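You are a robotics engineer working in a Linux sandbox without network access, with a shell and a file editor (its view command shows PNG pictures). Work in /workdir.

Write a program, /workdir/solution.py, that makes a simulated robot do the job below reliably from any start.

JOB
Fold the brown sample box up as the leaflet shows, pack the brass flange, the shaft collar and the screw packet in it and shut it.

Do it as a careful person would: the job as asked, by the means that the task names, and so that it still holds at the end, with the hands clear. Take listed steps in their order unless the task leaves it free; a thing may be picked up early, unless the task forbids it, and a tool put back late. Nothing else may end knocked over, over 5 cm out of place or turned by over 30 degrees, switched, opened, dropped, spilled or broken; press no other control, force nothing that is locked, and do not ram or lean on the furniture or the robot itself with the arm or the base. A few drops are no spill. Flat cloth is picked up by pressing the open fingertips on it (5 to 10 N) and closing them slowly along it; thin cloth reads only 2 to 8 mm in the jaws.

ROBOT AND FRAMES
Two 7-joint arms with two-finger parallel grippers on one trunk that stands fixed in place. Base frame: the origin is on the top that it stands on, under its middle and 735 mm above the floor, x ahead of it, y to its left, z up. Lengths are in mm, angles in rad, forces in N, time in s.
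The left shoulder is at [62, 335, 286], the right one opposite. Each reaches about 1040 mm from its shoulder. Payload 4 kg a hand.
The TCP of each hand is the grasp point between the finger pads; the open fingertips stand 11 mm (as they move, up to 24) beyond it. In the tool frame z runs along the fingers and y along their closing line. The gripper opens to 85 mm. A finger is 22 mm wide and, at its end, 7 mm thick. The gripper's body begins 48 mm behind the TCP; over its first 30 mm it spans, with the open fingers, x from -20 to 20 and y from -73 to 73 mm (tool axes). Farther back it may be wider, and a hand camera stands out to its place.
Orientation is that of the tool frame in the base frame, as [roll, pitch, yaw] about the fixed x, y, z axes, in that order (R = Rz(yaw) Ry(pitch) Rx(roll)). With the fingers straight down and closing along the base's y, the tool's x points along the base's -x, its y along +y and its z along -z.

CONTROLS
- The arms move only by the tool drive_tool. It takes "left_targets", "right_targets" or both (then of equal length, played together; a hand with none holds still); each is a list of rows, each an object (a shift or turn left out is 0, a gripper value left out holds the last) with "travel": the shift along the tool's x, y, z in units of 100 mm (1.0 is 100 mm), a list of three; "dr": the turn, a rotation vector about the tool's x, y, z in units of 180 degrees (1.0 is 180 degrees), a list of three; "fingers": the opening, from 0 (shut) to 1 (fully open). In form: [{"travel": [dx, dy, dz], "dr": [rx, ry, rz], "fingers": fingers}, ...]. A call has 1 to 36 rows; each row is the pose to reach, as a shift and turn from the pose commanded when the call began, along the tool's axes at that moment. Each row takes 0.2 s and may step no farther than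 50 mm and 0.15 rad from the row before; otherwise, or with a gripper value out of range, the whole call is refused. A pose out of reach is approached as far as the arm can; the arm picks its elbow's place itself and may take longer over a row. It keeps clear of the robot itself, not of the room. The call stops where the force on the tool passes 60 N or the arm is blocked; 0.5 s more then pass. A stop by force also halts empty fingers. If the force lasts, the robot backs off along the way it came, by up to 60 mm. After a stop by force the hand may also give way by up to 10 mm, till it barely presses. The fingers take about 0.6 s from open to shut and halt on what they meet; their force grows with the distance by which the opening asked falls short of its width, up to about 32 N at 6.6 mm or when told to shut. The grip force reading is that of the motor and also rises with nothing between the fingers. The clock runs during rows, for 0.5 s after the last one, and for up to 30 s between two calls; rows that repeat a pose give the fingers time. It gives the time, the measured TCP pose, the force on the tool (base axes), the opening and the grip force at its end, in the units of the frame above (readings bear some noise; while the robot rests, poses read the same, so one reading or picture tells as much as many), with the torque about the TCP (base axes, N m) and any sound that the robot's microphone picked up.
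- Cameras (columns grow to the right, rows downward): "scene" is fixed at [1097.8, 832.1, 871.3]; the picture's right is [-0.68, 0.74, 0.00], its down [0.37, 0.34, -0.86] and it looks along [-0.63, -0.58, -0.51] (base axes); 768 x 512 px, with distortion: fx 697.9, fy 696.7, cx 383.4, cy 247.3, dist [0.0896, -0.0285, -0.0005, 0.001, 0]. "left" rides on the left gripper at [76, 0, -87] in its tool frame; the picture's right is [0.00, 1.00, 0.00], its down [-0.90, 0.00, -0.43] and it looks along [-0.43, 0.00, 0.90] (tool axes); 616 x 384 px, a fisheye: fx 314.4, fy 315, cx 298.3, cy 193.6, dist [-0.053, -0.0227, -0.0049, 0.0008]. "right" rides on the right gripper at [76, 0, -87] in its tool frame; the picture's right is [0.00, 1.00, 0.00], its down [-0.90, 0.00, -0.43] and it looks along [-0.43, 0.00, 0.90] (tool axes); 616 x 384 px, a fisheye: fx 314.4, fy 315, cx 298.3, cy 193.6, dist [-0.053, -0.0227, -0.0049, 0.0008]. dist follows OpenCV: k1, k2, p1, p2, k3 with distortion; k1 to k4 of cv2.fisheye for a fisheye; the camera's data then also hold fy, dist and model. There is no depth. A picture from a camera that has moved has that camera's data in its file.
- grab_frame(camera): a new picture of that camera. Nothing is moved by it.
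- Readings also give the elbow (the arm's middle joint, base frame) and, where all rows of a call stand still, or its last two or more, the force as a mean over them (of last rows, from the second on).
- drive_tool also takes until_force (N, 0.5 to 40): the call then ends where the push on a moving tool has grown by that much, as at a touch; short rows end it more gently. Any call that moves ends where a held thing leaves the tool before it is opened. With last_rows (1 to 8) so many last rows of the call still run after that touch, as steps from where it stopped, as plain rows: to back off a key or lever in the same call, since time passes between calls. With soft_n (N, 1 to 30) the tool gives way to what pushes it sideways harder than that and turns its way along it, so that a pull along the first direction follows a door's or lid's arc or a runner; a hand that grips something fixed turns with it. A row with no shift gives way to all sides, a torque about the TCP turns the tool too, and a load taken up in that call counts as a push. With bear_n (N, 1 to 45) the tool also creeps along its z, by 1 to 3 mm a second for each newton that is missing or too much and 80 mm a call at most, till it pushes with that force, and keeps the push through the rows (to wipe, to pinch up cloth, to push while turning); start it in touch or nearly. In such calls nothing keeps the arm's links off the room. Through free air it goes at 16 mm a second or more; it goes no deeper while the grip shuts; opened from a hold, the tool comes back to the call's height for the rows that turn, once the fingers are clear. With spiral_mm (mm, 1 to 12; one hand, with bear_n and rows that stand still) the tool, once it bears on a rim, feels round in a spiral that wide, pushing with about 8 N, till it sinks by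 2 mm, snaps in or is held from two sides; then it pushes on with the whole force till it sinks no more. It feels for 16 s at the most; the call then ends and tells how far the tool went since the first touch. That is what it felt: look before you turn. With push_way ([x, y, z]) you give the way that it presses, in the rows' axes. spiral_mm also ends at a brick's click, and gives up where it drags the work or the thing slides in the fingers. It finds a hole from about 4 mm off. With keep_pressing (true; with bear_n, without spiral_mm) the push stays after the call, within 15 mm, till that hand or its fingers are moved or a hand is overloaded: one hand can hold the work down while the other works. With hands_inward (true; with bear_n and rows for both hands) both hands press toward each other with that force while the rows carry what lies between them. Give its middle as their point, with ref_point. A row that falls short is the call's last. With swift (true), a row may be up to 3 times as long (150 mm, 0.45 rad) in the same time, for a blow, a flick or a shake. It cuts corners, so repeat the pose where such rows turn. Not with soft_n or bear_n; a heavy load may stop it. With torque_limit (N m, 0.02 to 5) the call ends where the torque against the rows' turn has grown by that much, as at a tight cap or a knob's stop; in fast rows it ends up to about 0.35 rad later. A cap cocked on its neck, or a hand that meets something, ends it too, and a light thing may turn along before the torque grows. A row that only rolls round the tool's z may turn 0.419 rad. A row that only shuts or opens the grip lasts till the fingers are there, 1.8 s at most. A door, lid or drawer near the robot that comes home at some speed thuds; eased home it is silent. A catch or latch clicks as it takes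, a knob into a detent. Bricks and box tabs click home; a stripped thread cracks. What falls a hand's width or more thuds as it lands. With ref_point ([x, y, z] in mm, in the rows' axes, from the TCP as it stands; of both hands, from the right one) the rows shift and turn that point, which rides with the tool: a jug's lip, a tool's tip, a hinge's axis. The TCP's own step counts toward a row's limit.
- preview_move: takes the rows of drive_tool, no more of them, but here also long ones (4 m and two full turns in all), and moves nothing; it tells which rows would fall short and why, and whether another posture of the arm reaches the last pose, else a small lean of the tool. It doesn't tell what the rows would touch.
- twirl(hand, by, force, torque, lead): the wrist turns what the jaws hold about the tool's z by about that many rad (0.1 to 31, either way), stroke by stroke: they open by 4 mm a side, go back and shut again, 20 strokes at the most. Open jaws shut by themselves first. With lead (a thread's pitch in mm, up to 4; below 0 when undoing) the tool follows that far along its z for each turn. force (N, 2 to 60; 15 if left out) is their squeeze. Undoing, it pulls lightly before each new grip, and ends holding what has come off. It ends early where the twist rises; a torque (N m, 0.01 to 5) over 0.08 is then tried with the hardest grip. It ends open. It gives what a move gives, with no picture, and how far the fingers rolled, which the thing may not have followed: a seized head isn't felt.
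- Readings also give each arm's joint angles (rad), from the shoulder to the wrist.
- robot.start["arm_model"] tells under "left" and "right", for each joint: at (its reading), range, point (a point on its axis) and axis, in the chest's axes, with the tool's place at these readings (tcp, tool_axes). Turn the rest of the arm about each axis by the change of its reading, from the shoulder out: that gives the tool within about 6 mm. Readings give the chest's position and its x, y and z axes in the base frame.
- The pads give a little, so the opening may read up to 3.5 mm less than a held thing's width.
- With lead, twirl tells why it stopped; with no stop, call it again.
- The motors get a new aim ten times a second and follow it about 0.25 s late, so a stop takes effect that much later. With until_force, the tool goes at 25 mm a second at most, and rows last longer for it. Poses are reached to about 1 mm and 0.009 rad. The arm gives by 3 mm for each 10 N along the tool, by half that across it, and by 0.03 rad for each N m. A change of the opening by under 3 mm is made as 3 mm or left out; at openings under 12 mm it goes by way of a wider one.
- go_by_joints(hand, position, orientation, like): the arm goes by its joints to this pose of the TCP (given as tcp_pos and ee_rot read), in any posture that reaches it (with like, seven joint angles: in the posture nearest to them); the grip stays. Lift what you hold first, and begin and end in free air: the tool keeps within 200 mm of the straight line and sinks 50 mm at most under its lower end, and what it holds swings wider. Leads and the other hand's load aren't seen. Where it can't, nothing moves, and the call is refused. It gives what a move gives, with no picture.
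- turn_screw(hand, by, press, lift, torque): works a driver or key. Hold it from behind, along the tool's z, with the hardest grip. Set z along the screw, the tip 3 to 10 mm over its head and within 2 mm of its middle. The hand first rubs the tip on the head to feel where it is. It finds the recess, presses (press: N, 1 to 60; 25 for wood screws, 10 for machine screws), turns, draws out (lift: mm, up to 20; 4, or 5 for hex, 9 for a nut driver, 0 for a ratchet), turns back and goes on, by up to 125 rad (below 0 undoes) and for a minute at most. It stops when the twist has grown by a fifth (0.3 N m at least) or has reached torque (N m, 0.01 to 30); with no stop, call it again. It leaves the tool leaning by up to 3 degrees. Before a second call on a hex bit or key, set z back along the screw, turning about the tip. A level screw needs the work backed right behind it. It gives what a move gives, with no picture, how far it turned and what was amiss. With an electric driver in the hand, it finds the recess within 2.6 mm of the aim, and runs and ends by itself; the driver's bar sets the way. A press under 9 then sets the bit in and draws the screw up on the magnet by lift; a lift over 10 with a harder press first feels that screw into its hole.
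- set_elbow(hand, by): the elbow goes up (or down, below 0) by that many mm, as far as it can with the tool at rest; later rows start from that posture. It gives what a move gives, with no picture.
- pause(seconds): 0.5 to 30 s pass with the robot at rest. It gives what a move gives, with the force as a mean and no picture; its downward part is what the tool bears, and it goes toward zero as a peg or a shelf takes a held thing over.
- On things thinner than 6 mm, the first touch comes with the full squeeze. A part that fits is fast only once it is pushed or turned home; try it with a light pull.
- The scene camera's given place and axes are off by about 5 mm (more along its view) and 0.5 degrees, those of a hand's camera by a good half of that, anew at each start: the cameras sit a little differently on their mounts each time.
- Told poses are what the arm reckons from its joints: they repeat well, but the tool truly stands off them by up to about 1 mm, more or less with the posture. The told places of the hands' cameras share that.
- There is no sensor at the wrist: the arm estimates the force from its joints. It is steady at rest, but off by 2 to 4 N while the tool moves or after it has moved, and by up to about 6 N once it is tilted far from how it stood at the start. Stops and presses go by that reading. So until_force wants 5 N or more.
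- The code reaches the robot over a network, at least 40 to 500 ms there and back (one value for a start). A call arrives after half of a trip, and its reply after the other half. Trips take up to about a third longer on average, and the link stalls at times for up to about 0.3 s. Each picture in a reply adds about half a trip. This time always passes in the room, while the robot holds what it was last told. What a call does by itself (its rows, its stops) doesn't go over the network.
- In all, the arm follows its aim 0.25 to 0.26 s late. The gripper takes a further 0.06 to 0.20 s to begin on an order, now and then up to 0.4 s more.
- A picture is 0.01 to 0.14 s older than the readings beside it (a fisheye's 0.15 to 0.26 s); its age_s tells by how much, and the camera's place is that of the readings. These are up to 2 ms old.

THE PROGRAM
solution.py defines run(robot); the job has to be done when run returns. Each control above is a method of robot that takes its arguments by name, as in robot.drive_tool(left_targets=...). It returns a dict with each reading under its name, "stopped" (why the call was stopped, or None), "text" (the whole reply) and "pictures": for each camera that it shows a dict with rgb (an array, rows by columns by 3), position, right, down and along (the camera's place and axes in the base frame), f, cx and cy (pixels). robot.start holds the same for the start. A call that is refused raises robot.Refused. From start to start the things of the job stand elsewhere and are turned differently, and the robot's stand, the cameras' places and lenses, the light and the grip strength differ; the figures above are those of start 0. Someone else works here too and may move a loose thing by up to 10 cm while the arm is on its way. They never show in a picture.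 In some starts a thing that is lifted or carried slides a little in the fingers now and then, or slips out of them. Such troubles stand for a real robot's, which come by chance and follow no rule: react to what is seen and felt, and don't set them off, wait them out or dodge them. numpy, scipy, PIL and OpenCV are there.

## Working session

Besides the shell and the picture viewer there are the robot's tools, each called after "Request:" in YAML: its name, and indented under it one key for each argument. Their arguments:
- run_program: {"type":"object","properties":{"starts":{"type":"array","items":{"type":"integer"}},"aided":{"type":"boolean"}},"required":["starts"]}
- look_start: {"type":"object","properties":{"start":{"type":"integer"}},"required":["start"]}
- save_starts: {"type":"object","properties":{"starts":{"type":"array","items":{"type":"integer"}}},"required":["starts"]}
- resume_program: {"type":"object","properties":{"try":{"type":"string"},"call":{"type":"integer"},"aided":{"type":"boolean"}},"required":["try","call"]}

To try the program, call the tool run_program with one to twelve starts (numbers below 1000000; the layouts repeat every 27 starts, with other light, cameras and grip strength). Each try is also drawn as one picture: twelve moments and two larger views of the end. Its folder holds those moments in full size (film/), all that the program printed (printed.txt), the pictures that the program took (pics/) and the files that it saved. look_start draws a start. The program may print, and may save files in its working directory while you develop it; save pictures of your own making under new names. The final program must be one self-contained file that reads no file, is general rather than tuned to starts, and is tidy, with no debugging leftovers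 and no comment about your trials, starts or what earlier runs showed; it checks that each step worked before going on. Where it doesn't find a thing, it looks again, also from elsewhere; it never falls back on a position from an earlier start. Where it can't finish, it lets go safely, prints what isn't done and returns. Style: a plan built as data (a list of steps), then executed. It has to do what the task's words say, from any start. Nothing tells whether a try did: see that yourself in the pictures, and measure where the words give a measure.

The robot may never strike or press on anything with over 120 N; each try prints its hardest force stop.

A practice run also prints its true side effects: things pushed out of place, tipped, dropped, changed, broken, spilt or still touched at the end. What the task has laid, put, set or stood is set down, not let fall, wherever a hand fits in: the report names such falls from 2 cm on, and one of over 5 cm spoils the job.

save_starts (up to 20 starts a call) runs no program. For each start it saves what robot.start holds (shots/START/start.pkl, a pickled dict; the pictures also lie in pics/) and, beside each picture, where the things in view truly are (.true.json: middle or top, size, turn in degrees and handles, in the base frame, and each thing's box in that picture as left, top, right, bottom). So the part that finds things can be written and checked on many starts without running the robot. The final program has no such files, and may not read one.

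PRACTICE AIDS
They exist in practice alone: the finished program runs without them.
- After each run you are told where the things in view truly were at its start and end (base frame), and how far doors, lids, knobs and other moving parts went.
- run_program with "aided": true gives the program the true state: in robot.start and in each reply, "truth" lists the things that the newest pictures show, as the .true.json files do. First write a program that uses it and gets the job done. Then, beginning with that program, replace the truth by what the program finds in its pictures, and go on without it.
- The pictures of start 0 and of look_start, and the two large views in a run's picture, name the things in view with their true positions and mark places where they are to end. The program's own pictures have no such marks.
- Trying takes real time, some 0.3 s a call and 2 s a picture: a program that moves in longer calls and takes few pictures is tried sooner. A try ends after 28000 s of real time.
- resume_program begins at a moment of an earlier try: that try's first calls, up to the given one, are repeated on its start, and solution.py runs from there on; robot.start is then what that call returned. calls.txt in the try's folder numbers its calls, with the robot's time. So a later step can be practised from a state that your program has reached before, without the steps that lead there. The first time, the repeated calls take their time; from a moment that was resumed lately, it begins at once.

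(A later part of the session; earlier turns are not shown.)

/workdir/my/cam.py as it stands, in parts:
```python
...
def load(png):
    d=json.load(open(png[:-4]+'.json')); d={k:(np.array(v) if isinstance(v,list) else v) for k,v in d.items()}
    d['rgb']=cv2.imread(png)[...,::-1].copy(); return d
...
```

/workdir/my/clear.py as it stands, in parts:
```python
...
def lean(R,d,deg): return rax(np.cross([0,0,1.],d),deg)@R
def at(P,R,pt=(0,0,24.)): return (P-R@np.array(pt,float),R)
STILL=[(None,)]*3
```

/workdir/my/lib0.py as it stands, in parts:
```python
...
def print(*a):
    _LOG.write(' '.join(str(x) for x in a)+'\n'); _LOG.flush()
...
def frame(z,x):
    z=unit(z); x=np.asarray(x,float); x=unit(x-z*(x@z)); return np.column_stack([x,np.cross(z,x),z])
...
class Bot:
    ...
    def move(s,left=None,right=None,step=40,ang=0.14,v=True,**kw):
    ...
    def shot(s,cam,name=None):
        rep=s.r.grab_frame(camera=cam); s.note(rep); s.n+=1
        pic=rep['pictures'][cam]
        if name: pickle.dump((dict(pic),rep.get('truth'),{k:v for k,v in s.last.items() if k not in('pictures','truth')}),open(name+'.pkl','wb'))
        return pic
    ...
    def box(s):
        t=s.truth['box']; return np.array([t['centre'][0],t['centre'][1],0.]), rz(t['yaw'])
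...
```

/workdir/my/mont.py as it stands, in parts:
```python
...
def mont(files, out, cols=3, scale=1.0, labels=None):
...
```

```bash
cd /workdir; cat my/kin.py my/clear.py my/e9.py my/cam.py my/mont.py my/last.sh
```

```text
def skew(a): return np.array([[0,-a[2],a[1]],[a[2],0,-a[0]],[-a[1],a[0],0.]])
class Arm:
    def __init__(s,start,h):
        m=start['arm_model'][h]; C=np.array(start['chest axes'],float).T; o=np.array(start['chest position'],float)
        s.at=np.array(m['at']); s.lim=np.array(m['range']); s.pt=np.array(m['point'])@C.T+o
        s.ax=np.array([unit(a) for a in m['axis']])@C.T; s.tcp=C@np.array(m['tcp'])+o
        u,_,v=np.linalg.svd(C@np.array(m['tool_axes']).T); s.R0=u@v
        s.K=[skew(a) for a in s.ax]; s.K2=[k@k for k in s.K]; s.h=h
    def fk(s,q):
        R=np.eye(3); t=np.zeros(3); P=np.empty((7,3)); A=np.empty((7,3))
        for i,d in enumerate(q-s.at):
            P[i]=R@s.pt[i]+t; A[i]=R@s.ax[i]
            R=R@(np.eye(3)+np.sin(d)*s.K[i]+(1-np.cos(d))*s.K2[i]); t=P[i]-R@s.pt[i]
        return R@s.tcp+t,R@s.R0,P,A
    def ik(s,p,R,q0,j3=None,it=60,wrap=True):
        q=np.array(q0,float)
        for _ in range(it):
            c,C,P,A=s.fk(q)
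            e=np.r_[(p-c)/300,cv2.Rodrigues(R@C.T)[0].ravel()]
            J=np.vstack([np.cross(A,c-P).T/300,A.T])
            if j3 is not None: J=np.vstack([J,np.eye(7)[2]]); e=np.r_[e,j3-q[2]]
            if np.abs(e).max()<3e-4: break
            d=J.T@np.linalg.solve(J@J.T+1e-4*np.eye(len(e)),e); q+=d*min(1,0.5/np.abs(d).max())
        else: return None
        return (q+np.pi)%(2*np.pi)-np.pi if wrap else q
    def seed(s,p,R):
        w=p-309*R[:,2]-s.pt[0]; return np.array([np.arctan2(w[1],w[0])*s.ax[0][2],0.3,0,1.9,0,0.9,0])
    def margin(s,q): return np.minimum(q-s.lim[:,0],s.lim[:,1]-q)
    def solve(s,p,R,j3s=(0,.3,-.3,.6,-.6,.9,-.9),need=0.25):
        best=None
        for j3 in j3s:
            q0=s.seed(p,R); c,C,P,A=s.fk(q0); q0[6]+=cv2.Rodrigues(R@C.T)[0].ravel()@A[6]
            q=s.ik(p,R,q0,j3)
            if q is None: continue
            m=s.margin(q)[[0,1,2,4,5,6]].min()
            if best is None or m>best[0]: best=(m,q)
            if m>need: break
        return None if best is None else best[1]
def hand_boxes(g):
    o=42.5*g; t=24-13*g**2.2
    bx=[((0,0,-122),(30,30,24)),((0,0,-75),(18,42,27)),((-46,0,-101),(11,16,19)),((80,0,-101),(20,15,19)),((50,0,-115),(15,8,8)),((57,0,-153),(23,45,12))]
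    for s in(-1,1):
        bx+=[((0,s*(o+3.5),t-18),(11,3.5,18)),((0,s*(o+10),t-21),(8,3,15)),((0,s*(o+15),t-44),(18,15,8))]
        y=o+30; y2=63+10*g
        bx+=[((0,s*(y+(y2-y)*k-10),t-50-k*(34+10*g)),(18,10,7)) for k in(0.15,0.4,0.7,1)]
    return np.array([b[0] for b in bx],float),np.array([b[1] for b in bx],float)
_U=np.array([(x,y,z) for x in(-1,0,1) for y in(-1,0,1) for z in(-1,0,1)],float)
def body(A,q,g):
    c,C,P,_=A.fk(q); m,h=hand_boxes(g)
    pts=(m[:,None]+h[:,None]*_U).reshape(-1,3)@C.T+c
    caps=[(c-C[:,2]*137,P[5],38),(P[5],P[5],58),(P[5],P[3],42),(P[3],P[3],65),(P[3],P[1],48),(P[1],P[1]*[1,1,0],50)]
    sp=np.concatenate([np.c_[np.linspace(a,b,14),np.full(14,r)] for a,b,r in caps])
    return dict(c=c,C=C,m=m,h=h,pts=np.r_[np.c_[pts,np.zeros(len(pts))],sp],sp=sp,hp=pts)
def sdf(Bd,X):
    L=(X[:,:3]-Bd['c'])@Bd['C']; d=np.abs(L[:,None]-Bd['m'])-Bd['h']
    d1=(np.linalg.norm(np.maximum(d,0),axis=2)+np.minimum(d.max(2),0)).min(1)
    d2=(np.linalg.norm(X[:,None,:3]-Bd['sp'][:,:3],axis=2)-Bd['sp'][:,3]).min(1)
    return (np.minimum(d1,d2)-X[:,3]).min()
def clearance(b):
    L,R=[body(b.arm[h],np.array(b.last[h+'_joint angles']),b.last[h+'_opening']/85) for h in('left','right')]
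    return min(sdf(L,R['pts']),sdf(R,L['pts']))
def lean(R,d,deg): return rax(np.cross([0,0,1.],d),deg)@R
def at(P,R,pt=(0,0,24.)): return (P-R@np.array(pt,float),R)
STILL=[(None,)]*3
def run(robot):
    b=Bot(robot)
    c,B=b.box(); W=lambda x,y,z: c+B@np.array([x,y,z],float)
    b.go('right',(400,-300,200),frame([0,0,-1],[0.3,-1,0]))
    def hook(c,B,y,z):
        R=lean(frame([0,0,-1],-B[:,1]),B[:,1],25)
        return at(c+B@np.array([0,y,z]),R,(-11,0,20.5))
    b.move(left=[(None,None,0.64)],v=0)
    b.go('left',*hook(c,B,-54,80)); b.shot('left')
    b.move(left=[hook(c,B,-58,6)],v=0)
    b.move(left=STILL,bear_n=6,push_way=list(b.cmd['left'][1].T@[0,0,-1])); z=(b.cmd['left'][0]-hook(c,B,-58,0)[0])[2]; print('z',z)
    for y in (-54,-50,-54):
        b.move(left=[hook(c,B,y,z-2)],step=3)
    b.shot('left')
    c0,B0=c,B
    for d,a in (((-30,0,0),0),((0,-40,0),0),((0,0,0),-30),((-10,0,0),25),((0,0,0),0)):
        b.move(left=[hook(c0+d,rz(a)@B0,-54,z-2)],step=15,ang=0.08); print('want',c0+d,85+a)
    b.move(left=[(b.cmd['left'][0]+[0,0,50],)],v=0)
    c,B=b.box(); b.O,b.B=c,B
    RL=frame([0,0,-1],B[:,0]); RR=lean(frame([0,0,-1],-B[:,0]),-B[:,0],12)
    tip=lambda x,y,z: at(W(x,y,z),RL,(-11,0,24))
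    def arc(a,r,n,y): a=np.radians(a); return tip(76.5+r*np.cos(a)-n*np.sin(a),y,1.5+r*np.sin(a)+n*np.cos(a))
    b.move(left=[(None,None,0)],right=[(None,None,0)],v=0)
    b.go('left',*tip(128,20,60)); b.go('right',*at(W(-30,20,60),RR))
    b.move(left=[tip(128,20,-0.7)],right=[at(W(-30,20,6),RR)],v=0)
    b.move(right=STILL,bear_n=30,keep_pressing=True)
    b.move(left=[arc(0,38,-2.2,20)],step=3)
    b.move(left=[arc(a,38+max(a-40,0)/10,-2,20) for a in range(5,71,5)])
    b.move(left=[arc(70,60,-2,20),tip(128,-30,50),tip(128,-30,12)],v=0)
    b.move(left=[arc(a,36,-3,-30) for a in range(20,61,10)],v=0)
    for i in range(6):
        b.move(left=[arc(t,36,-1.5,-30) for t in(80,100,120,130,140)])
        if i>3: robot.pause(seconds=30)
        b.move(left=[arc(t,36,-1.5,-30) for t in(130,120,100,80,60)])
import numpy as np, cv2, json
def load(png):
    d=json.load(open(png[:-4]+'.json')); d={k:(np.array(v) if isinstance(v,list) else v) for k,v in d.items()}
    d['rgb']=cv2.imread(png)[...,::-1].copy(); return d
def project(pic,P):
    d=np.asarray(P,float)-pic['position']
    x,y,z=d@pic['right'],d@pic['down'],d@pic['along']; k=pic['dist']
    if pic['model']=='fisheye':
        r=np.hypot(x,y)+1e-9; t=np.arctan2(r,z); t2=t*t
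        s=t*(1+t2*(k[0]+t2*(k[1]+t2*(k[2]+t2*k[3]))))/r; a,b=x*s,y*s; ok=t<1.15
    else:
        zz=np.maximum(z,1e-6); x,y=x/zz,y/zz; r2=x*x+y*y; s=1+r2*(k[0]+r2*(k[1]+r2*k[4]))
        a=x*s+2*k[2]*x*y+k[3]*(r2+2*x*x); b=y*s+k[2]*(r2+2*y*y)+2*k[3]*x*y; ok=(z>0)&(r2<1)
    return np.stack([pic['cx']+pic['f']*a,pic['cy']+pic['fy']*b],-1),ok
def rect(pic,o,ex,ey,xr,yr,res):
    X,Y=np.meshgrid(np.arange(xr[0],xr[1],res),np.arange(yr[1],yr[0],-res))
    uv,ok=project(pic,o+X[...,None]*ex+Y[...,None]*ey); uv[~ok]=-10
    return cv2.remap(pic['rgb'],uv[...,0].astype('f4'),uv[...,1].astype('f4'),cv2.INTER_CUBIC)
def grid(im,xr,yr,res,st=20):
    im=im.copy(); o=im.copy()
    for x in range(int(np.ceil(xr[0]/st))*st,xr[1],st):
        u=int(round((x-xr[0])/res)); cv2.line(o,(u,0),(u,im.shape[0]),(0,0,255),1); cv2.putText(im,str(x),(u+1,12),0,0.35,(255,255,0),1)
    for y in range(int(np.ceil(yr[0]/st))*st,yr[1],st):
        v=int(round((yr[1]-y)/res)); cv2.line(o,(0,v),(im.shape[1],v),(0,0,255),1); cv2.putText(im,str(y),(1,v-1),0,0.35,(255,255,0),1)
    return cv2.addWeighted(im,0.8,o,0.2,0)
import cv2, numpy as np, sys
def mont(files, out, cols=3, scale=1.0, labels=None):
    ims=[]
    for i,f in enumerate(files):
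        im=cv2.imread(f) if isinstance(f,str) else f.copy()
        im=cv2.resize(im,None,fx=scale,fy=scale,interpolation=cv2.INTER_AREA if scale<1 else cv2.INTER_CUBIC)
        t=labels[i] if labels else (f[-28:] if isinstance(f,str) else str(i))
        cv2.putText(im,t,(4,16),0,0.5,(0,255,255),1)
        ims.append(im)
    h=max(i.shape[0] for i in ims); w=max(i.shape[1] for i in ims)
    rows=(len(ims)+cols-1)//cols
    M=np.zeros((rows*h,cols*w,3),np.uint8)
    for k,im in enumerate(ims):
        M[k//cols*h:k//cols*h+im.shape[0],k%cols*w:k%cols*w+im.shape[1]]=im
    cv2.imwrite(out,M)
if __name__=='__main__':
    mont(sys.argv[4:],sys.argv[1],int(sys.argv[2]),float(sys.argv[3]))
ls -d /workdir/runs/* | sort -t/ -k4 -n | tail -1
```

View /workdir/start0/pics/000_scene.png

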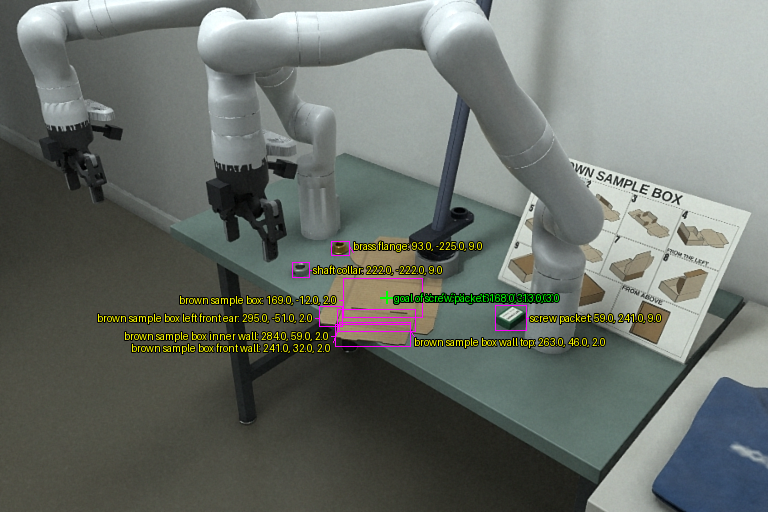

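View /workdir/my/leaf1.png

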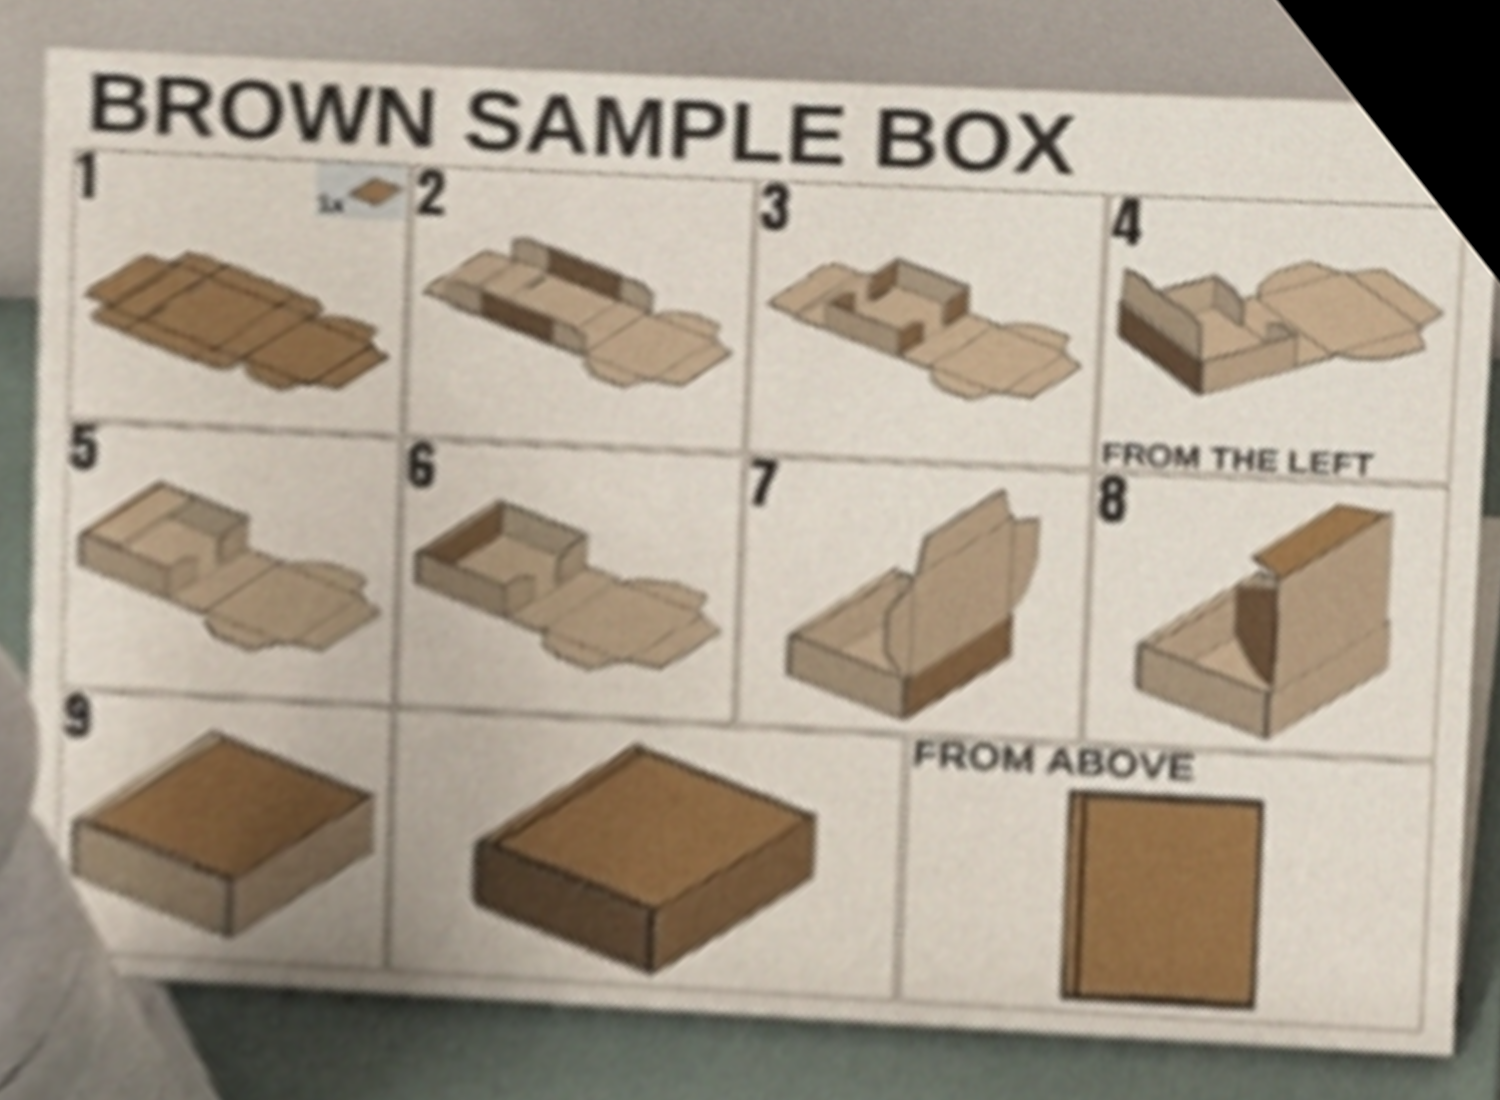

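```bash
cd /workdir; ls shots/20 shots/20/pics runs runs/$(ls runs | tail -1); python3 -c "
import json,glob
d=json.load(open(glob.glob('shots/20/pics/*scene*.true.json')[0]))
print(type(d), d.keys() if isinstance(d,dict) else '')
for t in (d['things'] if isinstance(d,dict) else d): print({k:v for k,v in t.items()})
" | cut -c1-420
```

```text
runs:
002_start1
004_start20
005_start26
006_start20
007_start20
008_start20
009_start20
010_start20
011_start20
012_start20
013_start20
014_start20

runs/014_start20:
calls.txt
film
film.png
log.txt
pics
printed.txt
solution.py

shots/20:
pics
start.pkl

shots/20/pics:
000_left.json
000_left.png
000_left.true.json
000_right.json
000_right.png
000_right.true.json
000_scene.json
000_scene.png
000_scene.true.json
<class 'dict'> dict_keys(['time_s', 'things'])
{'name': 'brown sample box', 'centre': [234.0, -3.0, 2.0], 'size': [153.0, 123.0, 3.0], 'yaw': 85.0, 'tilt': 0, 'foot_top_z': [0.0, 3.0], 'box': [225, 232, 314, 318]}
{'name': 'brass flange', 'centre': [256.0, -243.0, 9.0], 'size': [44.0, 44.0, 18.0], 'yaw': 132.0, 'tilt': 0, 'foot_top_z': [0.0, 18.0], 'box': [208, 176, 232, 196]}
{'name': 'brown sample box inside', 'top': [232.0, -3.0, 3.0], 'size': [126.0, 86.0], 'yaw': 85.0}
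{'name': 'shaft collar', 'centre': [142.0, -176.0, 9.0], 'size': [40.0, 40.0, 17.0], 'yaw': -160.0, 'tilt': 0, 'foot_top_z': [0.0, 17.0], 'box': [276, 180, 297, 201]}
{'name': 'screw packet', 'centre': [85.0, 182.0, 9.0], 'size': [55.0, 36.0, 18.0], 'yaw': 123.0, 'tilt': 0, 'foot_top_z': [0.0, 18.0], 'box': [369, 305, 410, 341]}
{'name': 'brown sample box right front ear', 'centre': [329.0, 87.0, 2.0], 'handles': [[351.0, 81.0, 2.0]], 'moves': 'turns', 'axis': [-0.09, -1.0, 0.0], 'pivot': [301.0, 91.0, 2.0], 'now': -0.0, 'shut_open': [90.0, 0.0], 'box': [208, 318, 248, 345]}
{'name': 'brown sample box inner wall', 'centre': [369.0, -16.0, 2.0], 'handles': [[383.0, -17.0, 2.0]], 'moves': 'turns', 'axis': [-0.09, -1.0, 0.0], 'pivot': [347.0, -14.0, 2.0], 'now': -0.0, 'shut_open': [90.0, 0.0], 'box': [170, 258, 210, 331]}
{'name': 'brown sample box wall top', 'centre': [344.0, -13.0, 2.0], 'moves': 'turns', 'axis': [-0.09, -1.0, 0.0], 'pivot': [340.0, -13.0, 2.0], 'now': -0.0, 'shut_open': [90.0, 0.0], 'box': [196, 257, 213, 325]}
{'name': 'brown sample box front wall', 'centre': [318.0, -11.0, 2.0], 'moves': 'turns', 'axis': [-0.09, -1.0, 0.0], 'pivot': [295.0, -9.0, 2.0], 'now': -0.0, 'shut_open': [90.0, 0.0], 'box': [199, 250, 242, 326]}
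{'name': 'brown sample box right side', 'centre': [243.0, 95.0, 2.0], 'moves': 'turns', 'axis': [1.0, -0.09, 0.0], 'pivot': [241.0, 73.0, 2.0], 'now': -0.0, 'shut_open': [90.0, 0.0], 'box': [243, 298, 320, 339]}
{'name': 'brown sample box left front ear', 'centre': [311.0, -110.0, 2.0], 'handles': [[334.0, -103.0, 2.0]], 'moves': 'turns', 'axis': [-0.09, -1.0, 0.0], 'pivot': [283.0, -108.0, 2.0], 'now': -0.0, 'shut_open': [90.0, 0.0], 'box': [191, 232, 227, 256]}
{'name': 'brown sample box right back ear', 'centre': [160.0, 103.0, 2.0], 'handles': [[140.0, 100.0, 2.0]], 'moves': 'turns', 'axis': [0.09, 1.0, 0.0], 'pivot': [185.0, 101.0, 2.0], 'now': 0.0, 'shut_open': [90.0, 0.0], 'box': [312, 291, 347, 318]}
{'name': 'brown sample box left side', 'centre': [225.0, -102.0, 2.0], 'moves': 'turns', 'axis': [-1.0, 0.09, 0.0], 'pivot': [227.0, -80.0, 2.0], 'now': -0.0, 'shut_open': [90.0, 0.0], 'box': [222, 216, 291, 249]}
{'name': 'brown sample box back wall', 'centre': [150.0, 4.0, 2.0], 'moves': 'turns', 'axis': [0.09, 1.0, 0.0], 'pivot': [173.0, 2.0, 2.0], 'now': -0.0, 'shut_open': [90.0, 0.0], 'box': [292, 227, 340, 298]}
{'name': 'brown sample box left back ear', 'centre': [142.0, -94.0, 2.0], 'handles': [[124.0, -84.0, 2.0]], 'moves': 'turns', 'axis': [0.09, 1.0, 0.0], 'pivot': [167.0, -97.0, 2.0], 'now': 0.0, 'shut_open': [90.0, 0.0], 'box': [286, 213, 318, 232]}
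{'name': 'brown sample box right lid wing', 'centre': [77.0, 100.0, 2.0], 'handles': [[67.0, 113.0, 2.0]], 'moves': 'turns', 'axis': [1.0, -0.09, 0.0], 'pivot': [78.0, 83.0, 2.0], 'now': 0.0, 'shut_open': [90.0, 0.0], 'box': [343, 273, 397, 298]}
```

```bash
cd /workdir; cat > my/ops.py <<'EOF'
def reach(g): return 24-13*g**2.2
class Job:
    def __init__(s,robot):
        s.b=Bot(robot); s.r=robot
        if 'box' not in s.b.truth: s.b.shot('scene'); s.b.shot('left'); s.b.shot('right')
        s.fix()
    def fix(s):
        s.c,s.B=s.b.box(); s.b.O,s.b.B=s.c,s.B
    def W(s,x,y,z): return s.c+s.B@np.array([x,y,z],float)
    def D(s,a): return s.B@np.array([np.cos(np.radians(a)),np.sin(np.radians(a)),0])
    def R(s,cam,ldir=0,ldeg=0):
        R=frame([0,0,-1],s.D(cam)); return lean(R,s.D(ldir),ldeg) if ldeg else R
    def P(s,x,y,z,R,pt=(0,0),g=0):
        p,R=at(s.W(x,y,z),R,(pt[0],pt[1],reach(g))); return p,R,g
    def hand(s,sg): return 'left' if sg*s.B[1,0]>0 else 'right'
    def mv(s,h,way,**kw): return s.b.move(**{h:way},**kw)
    def up(s,h,z=110,g=None):
        p,R=s.b.cmd[h]; s.mv(h,[(np.r_[p[:2],max(z,p[2])],R,g)],v=0)
    def go(s,h,pose):
        s.b.grip[h]=pose[2]; s.b.go(h,pose[0],pose[1])
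    def hold(s,h,x,y,cam,ldir,ldeg=12,n=30):
        R=s.R(cam,ldir,ldeg)
        s.go(h,s.P(x,y,70,R)); s.mv(h,[s.P(x,y,7,R)],v=0)
        s.mv(h,STILL,bear_n=n,keep_pressing=True,push_way=list(R.T@[0,0,-1]))
    def side(s,sg,peak=140,dwell=15):
        h=s.hand(sg); out=0 if sg>0 else 180; R=s.R(out)
        tip=lambda x,y,z: s.P(sg*x,y,z,R,(-11,0))
        def arc(a,r,n,y): a=np.radians(a); return tip(76.5+r*np.cos(a)-n*np.sin(a),y,1.5+r*np.sin(a)+n*np.cos(a))
        s.go(h,tip(128,20,70)); s.mv(h,[tip(128,20,-0.7)],v=0)
        s.mv(h,[arc(0,38,-2.2,20)],step=3)
        s.mv(h,[arc(a,38+max(a-40,0)/10,-2,20) for a in range(5,71,5)])
        s.mv(h,[arc(70,60,-2,20),tip(128,-30,50),tip(128,-30,12)],v=0)
        s.mv(h,[arc(a,36,-3,-30) for a in range(20,61,10)]+[arc(t,36,-1.5,-30) for t in(80,100,120,130,peak)])
        s.r.pause(seconds=dwell)
        s.mv(h,[arc(t,36,-1.5,-30) for t in(130,120,100,80,70)]+[tip(100,-30,70)])
    def ear(s,sx,sy,gap=21,cam=-90):
        h=s.hand(sx); R=s.R(cam)
        def fin(x,y,z,g=1.): return s.P(sx*(x+42.5*g),sy*y,z,R,g=g)   # x: pad face of the inner finger
        def arc(a,r=32):
            a=np.radians(a); u=np.array([-np.sin(a),np.cos(a)]); n=np.array([np.cos(a),np.sin(a)])
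            sup=max(-np.array([(0,11),(0,-11),(-7,11),(-7,-11),(-13,8),(-13,-8)])@n)
            return fin(*(np.array([76.5,58.5])+r*u+(1.5+sup)*n),14)
        s.go(h,fin(104,90,70)); s.mv(h,[fin(104,90,14)],v=0)
        s.mv(h,[arc(a) for a in range(0,91,10)])
        s.mv(h,[arc(a) for a in range(100,131,10)])
        g=gap/85; s.mv(h,[fin(78-gap,58.5-24,14,g)]*4)
        s.mv(h,[fin(78-gap-4,58.5-24,14,g+8/85),fin(78-gap-4,58.5-24,70,g+8/85)])
EOF
cat > my/e10.py <<'EOF'
def run(robot):
    j=Job(robot); b=j.b
    b.go('right',(400,-300,200),frame([0,0,-1],[0.3,-1,0]))
    j.go('left',j.P(128,20,100,j.R(0)))
    j.hold('right',-30,20,180,180); b.shot('left')
    j.side(1)
    j.go('left',j.P(128,20,100,j.R(0)))
    j.up('right'); j.go('right',j.P(-128,20,100,j.R(180))); j.fix()
    j.hold('left',30,20,0,0); b.shot('right')
    j.side(-1); print('--- sides',b.n)
    j.ear(-1,-1); b.shot('right'); j.ear(-1,1); b.shot('right')
    j.go('right',j.P(-128,20,100,j.R(180)))
    j.up('left'); j.go('left',j.P(128,20,100,j.R(0))); j.fix()
    j.hold('right',-30,0,180,180); b.shot('left')
    j.ear(1,1); b.shot('left'); j.ear(1,-1); b.shot('left')
EOF
cat > my/mk.sh <<'EOF'
cd /workdir; cat my/lib0.py my/kin.py my/clear.py my/ops.py my/$1.py > solution.py
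EOF
sh my/mk.sh e10
```

```text
(no output)
```

Request:
run_program:
  starts: [20]
  aided: true

```text
start 20: the program ran to its end; ended at 182 s after 65 calls; force stops 0; side effects: sample box is still touched; picture: runs/015_start20/film.png
truly, at the start (base frame, mm): brown sample box middle [234.0, -3.0, 2.0], turned 85.0 degrees; brass flange middle [256.0, -243.0, 9.0], turned 132.0 degrees; brown sample box inside top [232.0, -3.0, 3.0], turned 85.0 degrees; shaft collar middle [142.0, -176.0, 9.0], turned -160.0 degrees; screw packet middle [85.0, 182.0, 9.0], turned 123.0 degrees; brown sample box right front ear middle [329.0, 87.0, 2.0], turned to -0.0 degrees (shut 90.0, open 0.0); brown sample box inner wall middle [369.0, -16.0, 2.0], turned to -0.0 degrees (shut 90.0, open 0.0); brown sample box wall top middle [344.0, -13.0, 2.0], turned to -0.0 degrees (shut 90.0, open 0.0); brown sample box front wall middle [318.0, -11.0, 2.0], turned to -0.0 degrees (shut 90.0, open 0.0); brown sample box right side middle [243.0, 95.0, 2.0], turned to -0.0 degrees (shut 90.0, open 0.0); brown sample box left front ear middle [311.0, -110.0, 2.0], turned to -0.0 degrees (shut 90.0, open 0.0); brown sample box right back ear middle [160.0, 103.0, 2.0], turned to 0.0 degrees (shut 90.0, open 0.0); brown sample box left side middle [225.0, -102.0, 2.0], turned to -0.0 degrees (shut 90.0, open 0.0); brown sample box back wall middle [150.0, 4.0, 2.0], turned to -0.0 degrees (shut 90.0, open 0.0); brown sample box left back ear middle [142.0, -94.0, 2.0], turned to 0.0 degrees (shut 90.0, open 0.0); brown sample box right lid wing middle [77.0, 100.0, 2.0], turned to 0.0 degrees (shut 90.0, open 0.0)
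truly, at the end (base frame, mm): brown sample box middle [245.0, -3.0, 1.0], turned 76.0 degrees; brass flange middle [256.0, -243.0, 9.0], turned 132.0 degrees; brown sample box inside top [243.0, -2.0, 3.0], turned 76.0 degrees; shaft collar middle [142.0, -176.0, 9.0], turned -160.0 degrees; screw packet middle [149.0, 159.0, 9.0], turned 133.0 degrees; brown sample box left side middle [226.0, -79.0, 24.0], turned to 85.1 degrees (shut 90.0, open 0.0); brown sample box left front ear middle [293.0, -67.0, 26.0], turned to 81.3 degrees (shut 90.0, open 0.0); brown sample box right side middle [264.0, 74.0, 24.0], turned to 82.8 degrees (shut 90.0, open 0.0); brown sample box back wall middle [163.0, 18.0, 2.0], turned to 0.2 degrees (shut 90.0, open 0.0); brown sample box left back ear middle [144.0, -62.0, 23.0], turned to -7.3 degrees (shut 90.0, open 0.0); brown sample box front wall middle [327.0, -23.0, 2.0], turned to 0.0 degrees (shut 90.0, open 0.0); brown sample box right front ear middle [348.0, 54.0, 24.0], turned to -1.2 degrees (shut 90.0, open 0.0); brown sample box right back ear middle [183.0, 95.0, 24.0], turned to -1.2 degrees (shut 90.0, open 0.0); brown sample box wall top middle [352.0, -29.0, 2.0], turned to -0.0 degrees (shut 90.0, open 0.0); brown sample box inner wall middle [377.0, -36.0, 2.0], turned to -0.0 degrees (shut 90.0, open 0.0); brown sample box lid middle [87.0, 37.0, 2.0], turned to -0.1 degrees (shut 90.0, open 0.0)
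truly, parts that move: brown sample box right front ear turns from 90 (shut) to 0 (open) degrees: -0 at the start, -12.4 to -0 on the way, -1.2 at the end; brown sample box inner wall turns from 90 (shut) to 0 (open) degrees: -0 at the start, -0 to -0 on the way, -0 at the end; brown sample box wall top turns from 90 (shut) to 0 (open) degrees: -0 at the start, -0 to -0 on the way, -0 at the end; brown sample box front wall turns from 90 (shut) to 0 (open) degrees: -0 at the start, -0 to 0.2 on the way, 0 at the end; brown sample box right side turns from 90 (shut) to 0 (open) degrees: -0 at the start, -0 to 140.5 on the way, 82.8 at the end; brown sample box left front ear turns from 90 (shut) to 0 (open) degrees: -0 at the start, -18.7 to 153.2 on the way, 81.3 at the end; brown sample box right back ear turns from 90 (shut) to 0 (open) degrees: 0 at the start, -12.3 to 1.2 on the way, -1.2 at the end; brown sample box left side turns from 90 (shut) to 0 (open) degrees: -0 at the start, -0 to 142.6 on the way, 85.1 at the end
```

```bash
cd /workdir; grep -v '^go' $(sh my/last.sh)/log.txt | cut -c1-220; tail -3 $(sh my/last.sh)/calls.txt | cut -c1-200; ls $(sh my/last.sh)/pics | grep png
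```

```text
#6 r [-34.9  20.2  27.9] err [ 0.1  0.2 -2.6]  F [-6  1 34]     |234,-3,1 85/0
#10 l [132.2  19.7  24.3] err [ 6.7 -0.3  1. ]  F [15 -2  6]     |234,-3,2 85/0
#11 l [106.3  20.9  65.3] err [2.9 0.9 2. ]  F [8 0 7]    RS=65 |233,-4,1 85/0
#13 l [ 62.2 -30.3  51.2] err [ 1.3 -0.3  1.4]  F [ 3 -2  5]  c20  RBE=-2 RFE=-2 RS=136 |233,-4,1 85/0
#14 l [111.4 -29.8  94. ]   F [ 1 -1  0]    RBE=-1 RFE=-1 RS=82 |233,-4,1 85/0
#20 l [34.7 19.6 27.8] err [-0.3 -0.4 -2.7]  F [ 4  2 32]    RBE=-1 RFE=-1 RS=82 |233,-4,1 85/0
#24 r [-134.    20.2   24.3] err [-8.5  0.2  1. ] rot 1.1 F [-15  -4  31]    RBE=-1 RFE=-1 RS=82 |233,-4,1 85/0
#25 r [-106.2   20.3   54.9] err [-2.8  0.3 -8.4]  F [-5 -2  3]    LS=66 RBE=-1 RFE=-1 RS=82 |233,-4,1 85/0
#27 r [-65.7 -29.6  44.9] err [-4.8  0.4 -4.9] rot 1.1 F [-12   0   9]  c19  LBE=-8 LFE=-8 LS=140 RBE=-1 RFE=-1 RS=82 |233,-4,1 85/0
#28 r [-111.   -30.3   86. ] err [ 0.  -0.3 -8. ]  F [-1 -1 -2]    LBE=-7 LFE=-7 LS=85 RBE=-1 RFE=-1 RS=82 |233,-3,1 85/0
--- sides 28
#31 r [-87.2 -71.3  16.9] err [-0.2 -0.3 -8.1]  F [0 0 4] o85   LBE=-7 LFE=90 LS=90 RBE=-1 RFE=-1 RS=82 |233,-4,1 85/0
#32 r [-88.1 -46.   17.1] err [-0.  -0.4 -7.9]  F [ 0 -1 -1] o85   LBE=-7 LFE=130 LS=87 RBE=-1 RFE=-1 RS=82 |233,-4,1 85/0
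#33 r [-67.4 -34.7  29.3] err [ 0.1 -0.2 -8.1]  F [1 1 0] o22   LBE=-7 LFE=153 LS=88 RBE=-1 RFE=-1 RS=82 |233,-4,1 85/0
#34 r [-67.4 -34.5  84.5] err [ 0.1 -0.  -8.3]  F [ 0 -2  0] o30 c21  LBE=-7 LFE=82 LS=83 RBE=-1 RFE=-1 RS=82 |233,-4,1 85/0
#38 r [-136.3   81.    68.5] err [-49.3  10.   43.5]  F [ 1 -1  1] o85  ['right : row 1 (row 1: joint 4 at its end; short by 21.0 mm and 0.017 rad)'] LBE=-7 LFE=82 LS=83 RBE=-1 RFE=-1 RS=82 |233,-4,1 85/0
#39 r [-88.3  45.4  25.2]   F [-1  0 -1] o85 c13  LBE=-7 LFE=82 LS=83 RBE=-1 RFE=-1 RS=82 |233,-4,1 85/0
#40 r [-68.   34.7  38.7]   F [0 0 0] o21 c11  LBE=-7 LFE=82 LS=89 RBE=-1 RFE=-1 RS=82 |234,-4,1 85/0
#41 r [-67.9  35.   93.2]   F [-1 -3 -1] o29 c5  LBE=-7 LFE=82 LS=85 RBE=-1 RFE=-1 RS=82 |234,-4,1 85/0
#48 r [-34.8   0.6  28. ] err [ 0.2  0.6 -2.5]  F [-4  3 29]    LBE=-7 LFE=82 LS=85 RBE=-1 RFE=-1 RS=81 |233,-3,1 85/0
#52 l [138.5  84.6  55.7] err [51.5 13.6 30.7] rot 3.4 F [ 1 -1  1] o85  ['left : row 1 (row 1: joint 4 at its end; short by 11.0 mm and 0.017 rad)'] LBE=-7 LFE=82 LS=85 RBE=-1 RFE=-1 RS=81 |233,-3,1 85/0
#53 l [86.6 55.  31. ] err [-1.5  9.4  6. ] rot 2.6 F [ 3 19 18] o84   LBE=-7 LFE=81 LS=85 RBE=-4 RFE=-9 RS=139 |240,-3,1 82/0
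#54 l [64.1 40.4 44.6] err [-3.4  5.9  7.2]  F [-2 11 18] o26 c11  LBE=-7 LFE=81 LS=85 RFE=-2 RS=135 |249,-2,1 75/0
#55 l [67.5 34.7 92.9]   F [-1  0  2] o28 c4  LBE=-7 LFE=81 LS=85 RBE=1 RFE=-1 RS=82 |250,-2,1 75/0
#59 l [ 88.7 -73.2  27.2] err [ 1.7 -2.2  2.2]  F [ 6 -5  4] o84   LBE=-7 LFE=81 LS=85 RBE=-5 RFE=-5 RS=137 |245,-3,1 76/0
#60 l [ 88.5 -48.3  28.2] err [ 0.4 -2.7  3.2]  F [ 4 -7  6] o84 c16  LBE=-7 LFE=81 LS=85 RBE=-12 RFE=-12 RS=140 |245,-3,1 76/0
#61 l [ 68.6 -34.   38.6] err [1.1 0.5 1.2]  F [ 4 -2  3] o23 c11  LBE=-7 LFE=81 LS=85 RBE=-1 RFE=-1 RS=135 |245,-3,1 76/0
#62 l [ 67.4 -34.2  93. ]   F [ 1 -1  1] o29 c2  LBE=-7 LFE=81 LS=85 RBE=-1 RFE=-1 RS=83 |245,-3,1 76/0
63 179.6 s drive_tool
64 181.3 s drive_tool
65 181.8 s grab_frame
000_left.png
000_right.png
000_scene.png
009_left.png
029_right.png
049_right.png
058_right.png
067_left.png
076_left.png
084_left.png
```

```bash
cd /workdir; cat > my/top.py <<'EOF'
import json,glob,numpy as np,cv2,sys
from mont import mont
HALF=[(0,-157),(25,-157),(25,-160),(58,-160),(58,-157),(71,-157),(74,-113),(77.5,-106),(79.5,-117),(119.5,-117),(121,-58),(121,58),(119.5,111),(79.5,111),(72.5,113),(80,115),(92,126),(102,140),(109,154),(109,198),(72.5,213),(66.5,219.5),(56,257),(0,257)]
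OUT=np.array(HALF+[(-x,y) for x,y in HALF[::-1]])
def things(s):
    T={}
    for f in glob.glob(f'/workdir/shots/{s}/pics/*.true.json'):
        for t in json.load(open(f))['things']: T[t['name']]=t
    return T
def R(a): a=np.radians(a); return np.array([[np.cos(a),-np.sin(a)],[np.sin(a),np.cos(a)]])
def px(P): P=np.atleast_2d(P); return np.c_[(520-P[:,1])*.33,(560-P[:,0])*.33].round().astype(np.int32)
if __name__=='__main__':
  ims=[]
  for s in range(27):
    T=things(s); im=np.full((250,350,3),40,np.uint8)
    for c,r in(((60,330),46),((60,-330),46),((0,0),45)): cv2.circle(im,tuple(px(c)[0].tolist()),int(r*.33),(200,200,200),-1)
    for c in((62,335),(62,-335)): cv2.circle(im,tuple(px(c)[0].tolist()),int(240*.33),(70,70,70),1)
    cv2.polylines(im,[px([(300,-500),(300,500)])],0,(60,90,60))
    for n,t in T.items():
        if 'size' not in t or 'centre' not in t: continue
        c=np.array(t['centre'][:2])
        if n=='brown sample box':
            cv2.polylines(im,[px(OUT@R(t['yaw']).T+c)],1,(90,160,220)); cv2.polylines(im,[px(np.array([(-76,-61),(76,-61),(76,61),(-76,61)])@R(t['yaw']).T+c)],1,(90,160,220))
        else:
            q=np.array([(-1,-1),(1,-1),(1,1),(-1,1)])*np.array(t['size'][:2])/2
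            cv2.polylines(im,[px(q@R(t['yaw']).T+c)],1,{'brass flange':(0,220,255),'shaft collar':(255,200,200),'screw packet':(0,255,0)}.get(n,(255,100,255)))
    print(s,T['brown sample box']['centre'][:2] if 'brown sample box' in T else None,T.get('brown sample box',{}).get('yaw'),[(n,t['centre'],t['size'],t['yaw']) for n,t in T.items() if 'size' in t and 'centre' in t and n.split()[0] not in('brown','brass','shaft','screw')])
    ims.append(im)
  mont(ims,'/workdir/my/a.png',5)
EOF
cd my; python3 top.py
```

```text
0 [169.0, -12.0] 122.0 []
1 [155.0, 136.0] 82.0 []
2 [140.0, 100.0] -108.0 [('leaflet', [364.0, -336.0, 133.0], [420.0, 193.0, 265.0], -98.0)]
3 [227.0, 26.0] 111.0 []
4 [178.0, 102.0] 110.0 []
5 [138.0, -71.0] 105.0 []
6 [181.0, 64.0] 82.0 []
7 [147.0, 6.0] 65.0 []
8 [204.0, -133.0] 116.0 []
9 [155.0, 114.0] 99.0 []
10 [170.0, -23.0] 117.0 []
11 [156.0, 25.0] 55.0 []
12 [57.0, -186.0] -88.0 [('leaflet', [319.0, -558.0, 133.0], [420.0, 193.0, 265.0], -78.0)]
13 [193.0, 44.0] 75.0 []
14 [211.0, 14.0] 83.0 []
15 [180.0, 85.0] -64.0 []
16 [149.0, 122.0] 91.0 []
17 [157.0, 59.0] 108.0 []
18 [167.0, -32.0] -94.0 [('leaflet', [361.0, -432.0, 133.0], [420.0, 193.0, 265.0], -82.0)]
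19 [82.0, -190.0] 95.0 []
20 [234.0, -3.0] 85.0 []
21 [151.0, 53.0] 109.0 []
22 [132.0, -32.0] -97.0 [('leaflet', [338.0, -448.0, 133.0], [420.0, 193.0, 265.0], -89.0)]
23 [211.0, -60.0] 77.0 []
24 [193.0, 45.0] 78.0 []
25 [196.0, -46.0] 87.0 []
26 [168.0, -1.0] -108.0 [('leaflet', [403.0, -424.0, 133.0], [420.0, 193.0, 265.0], -94.0)]
```

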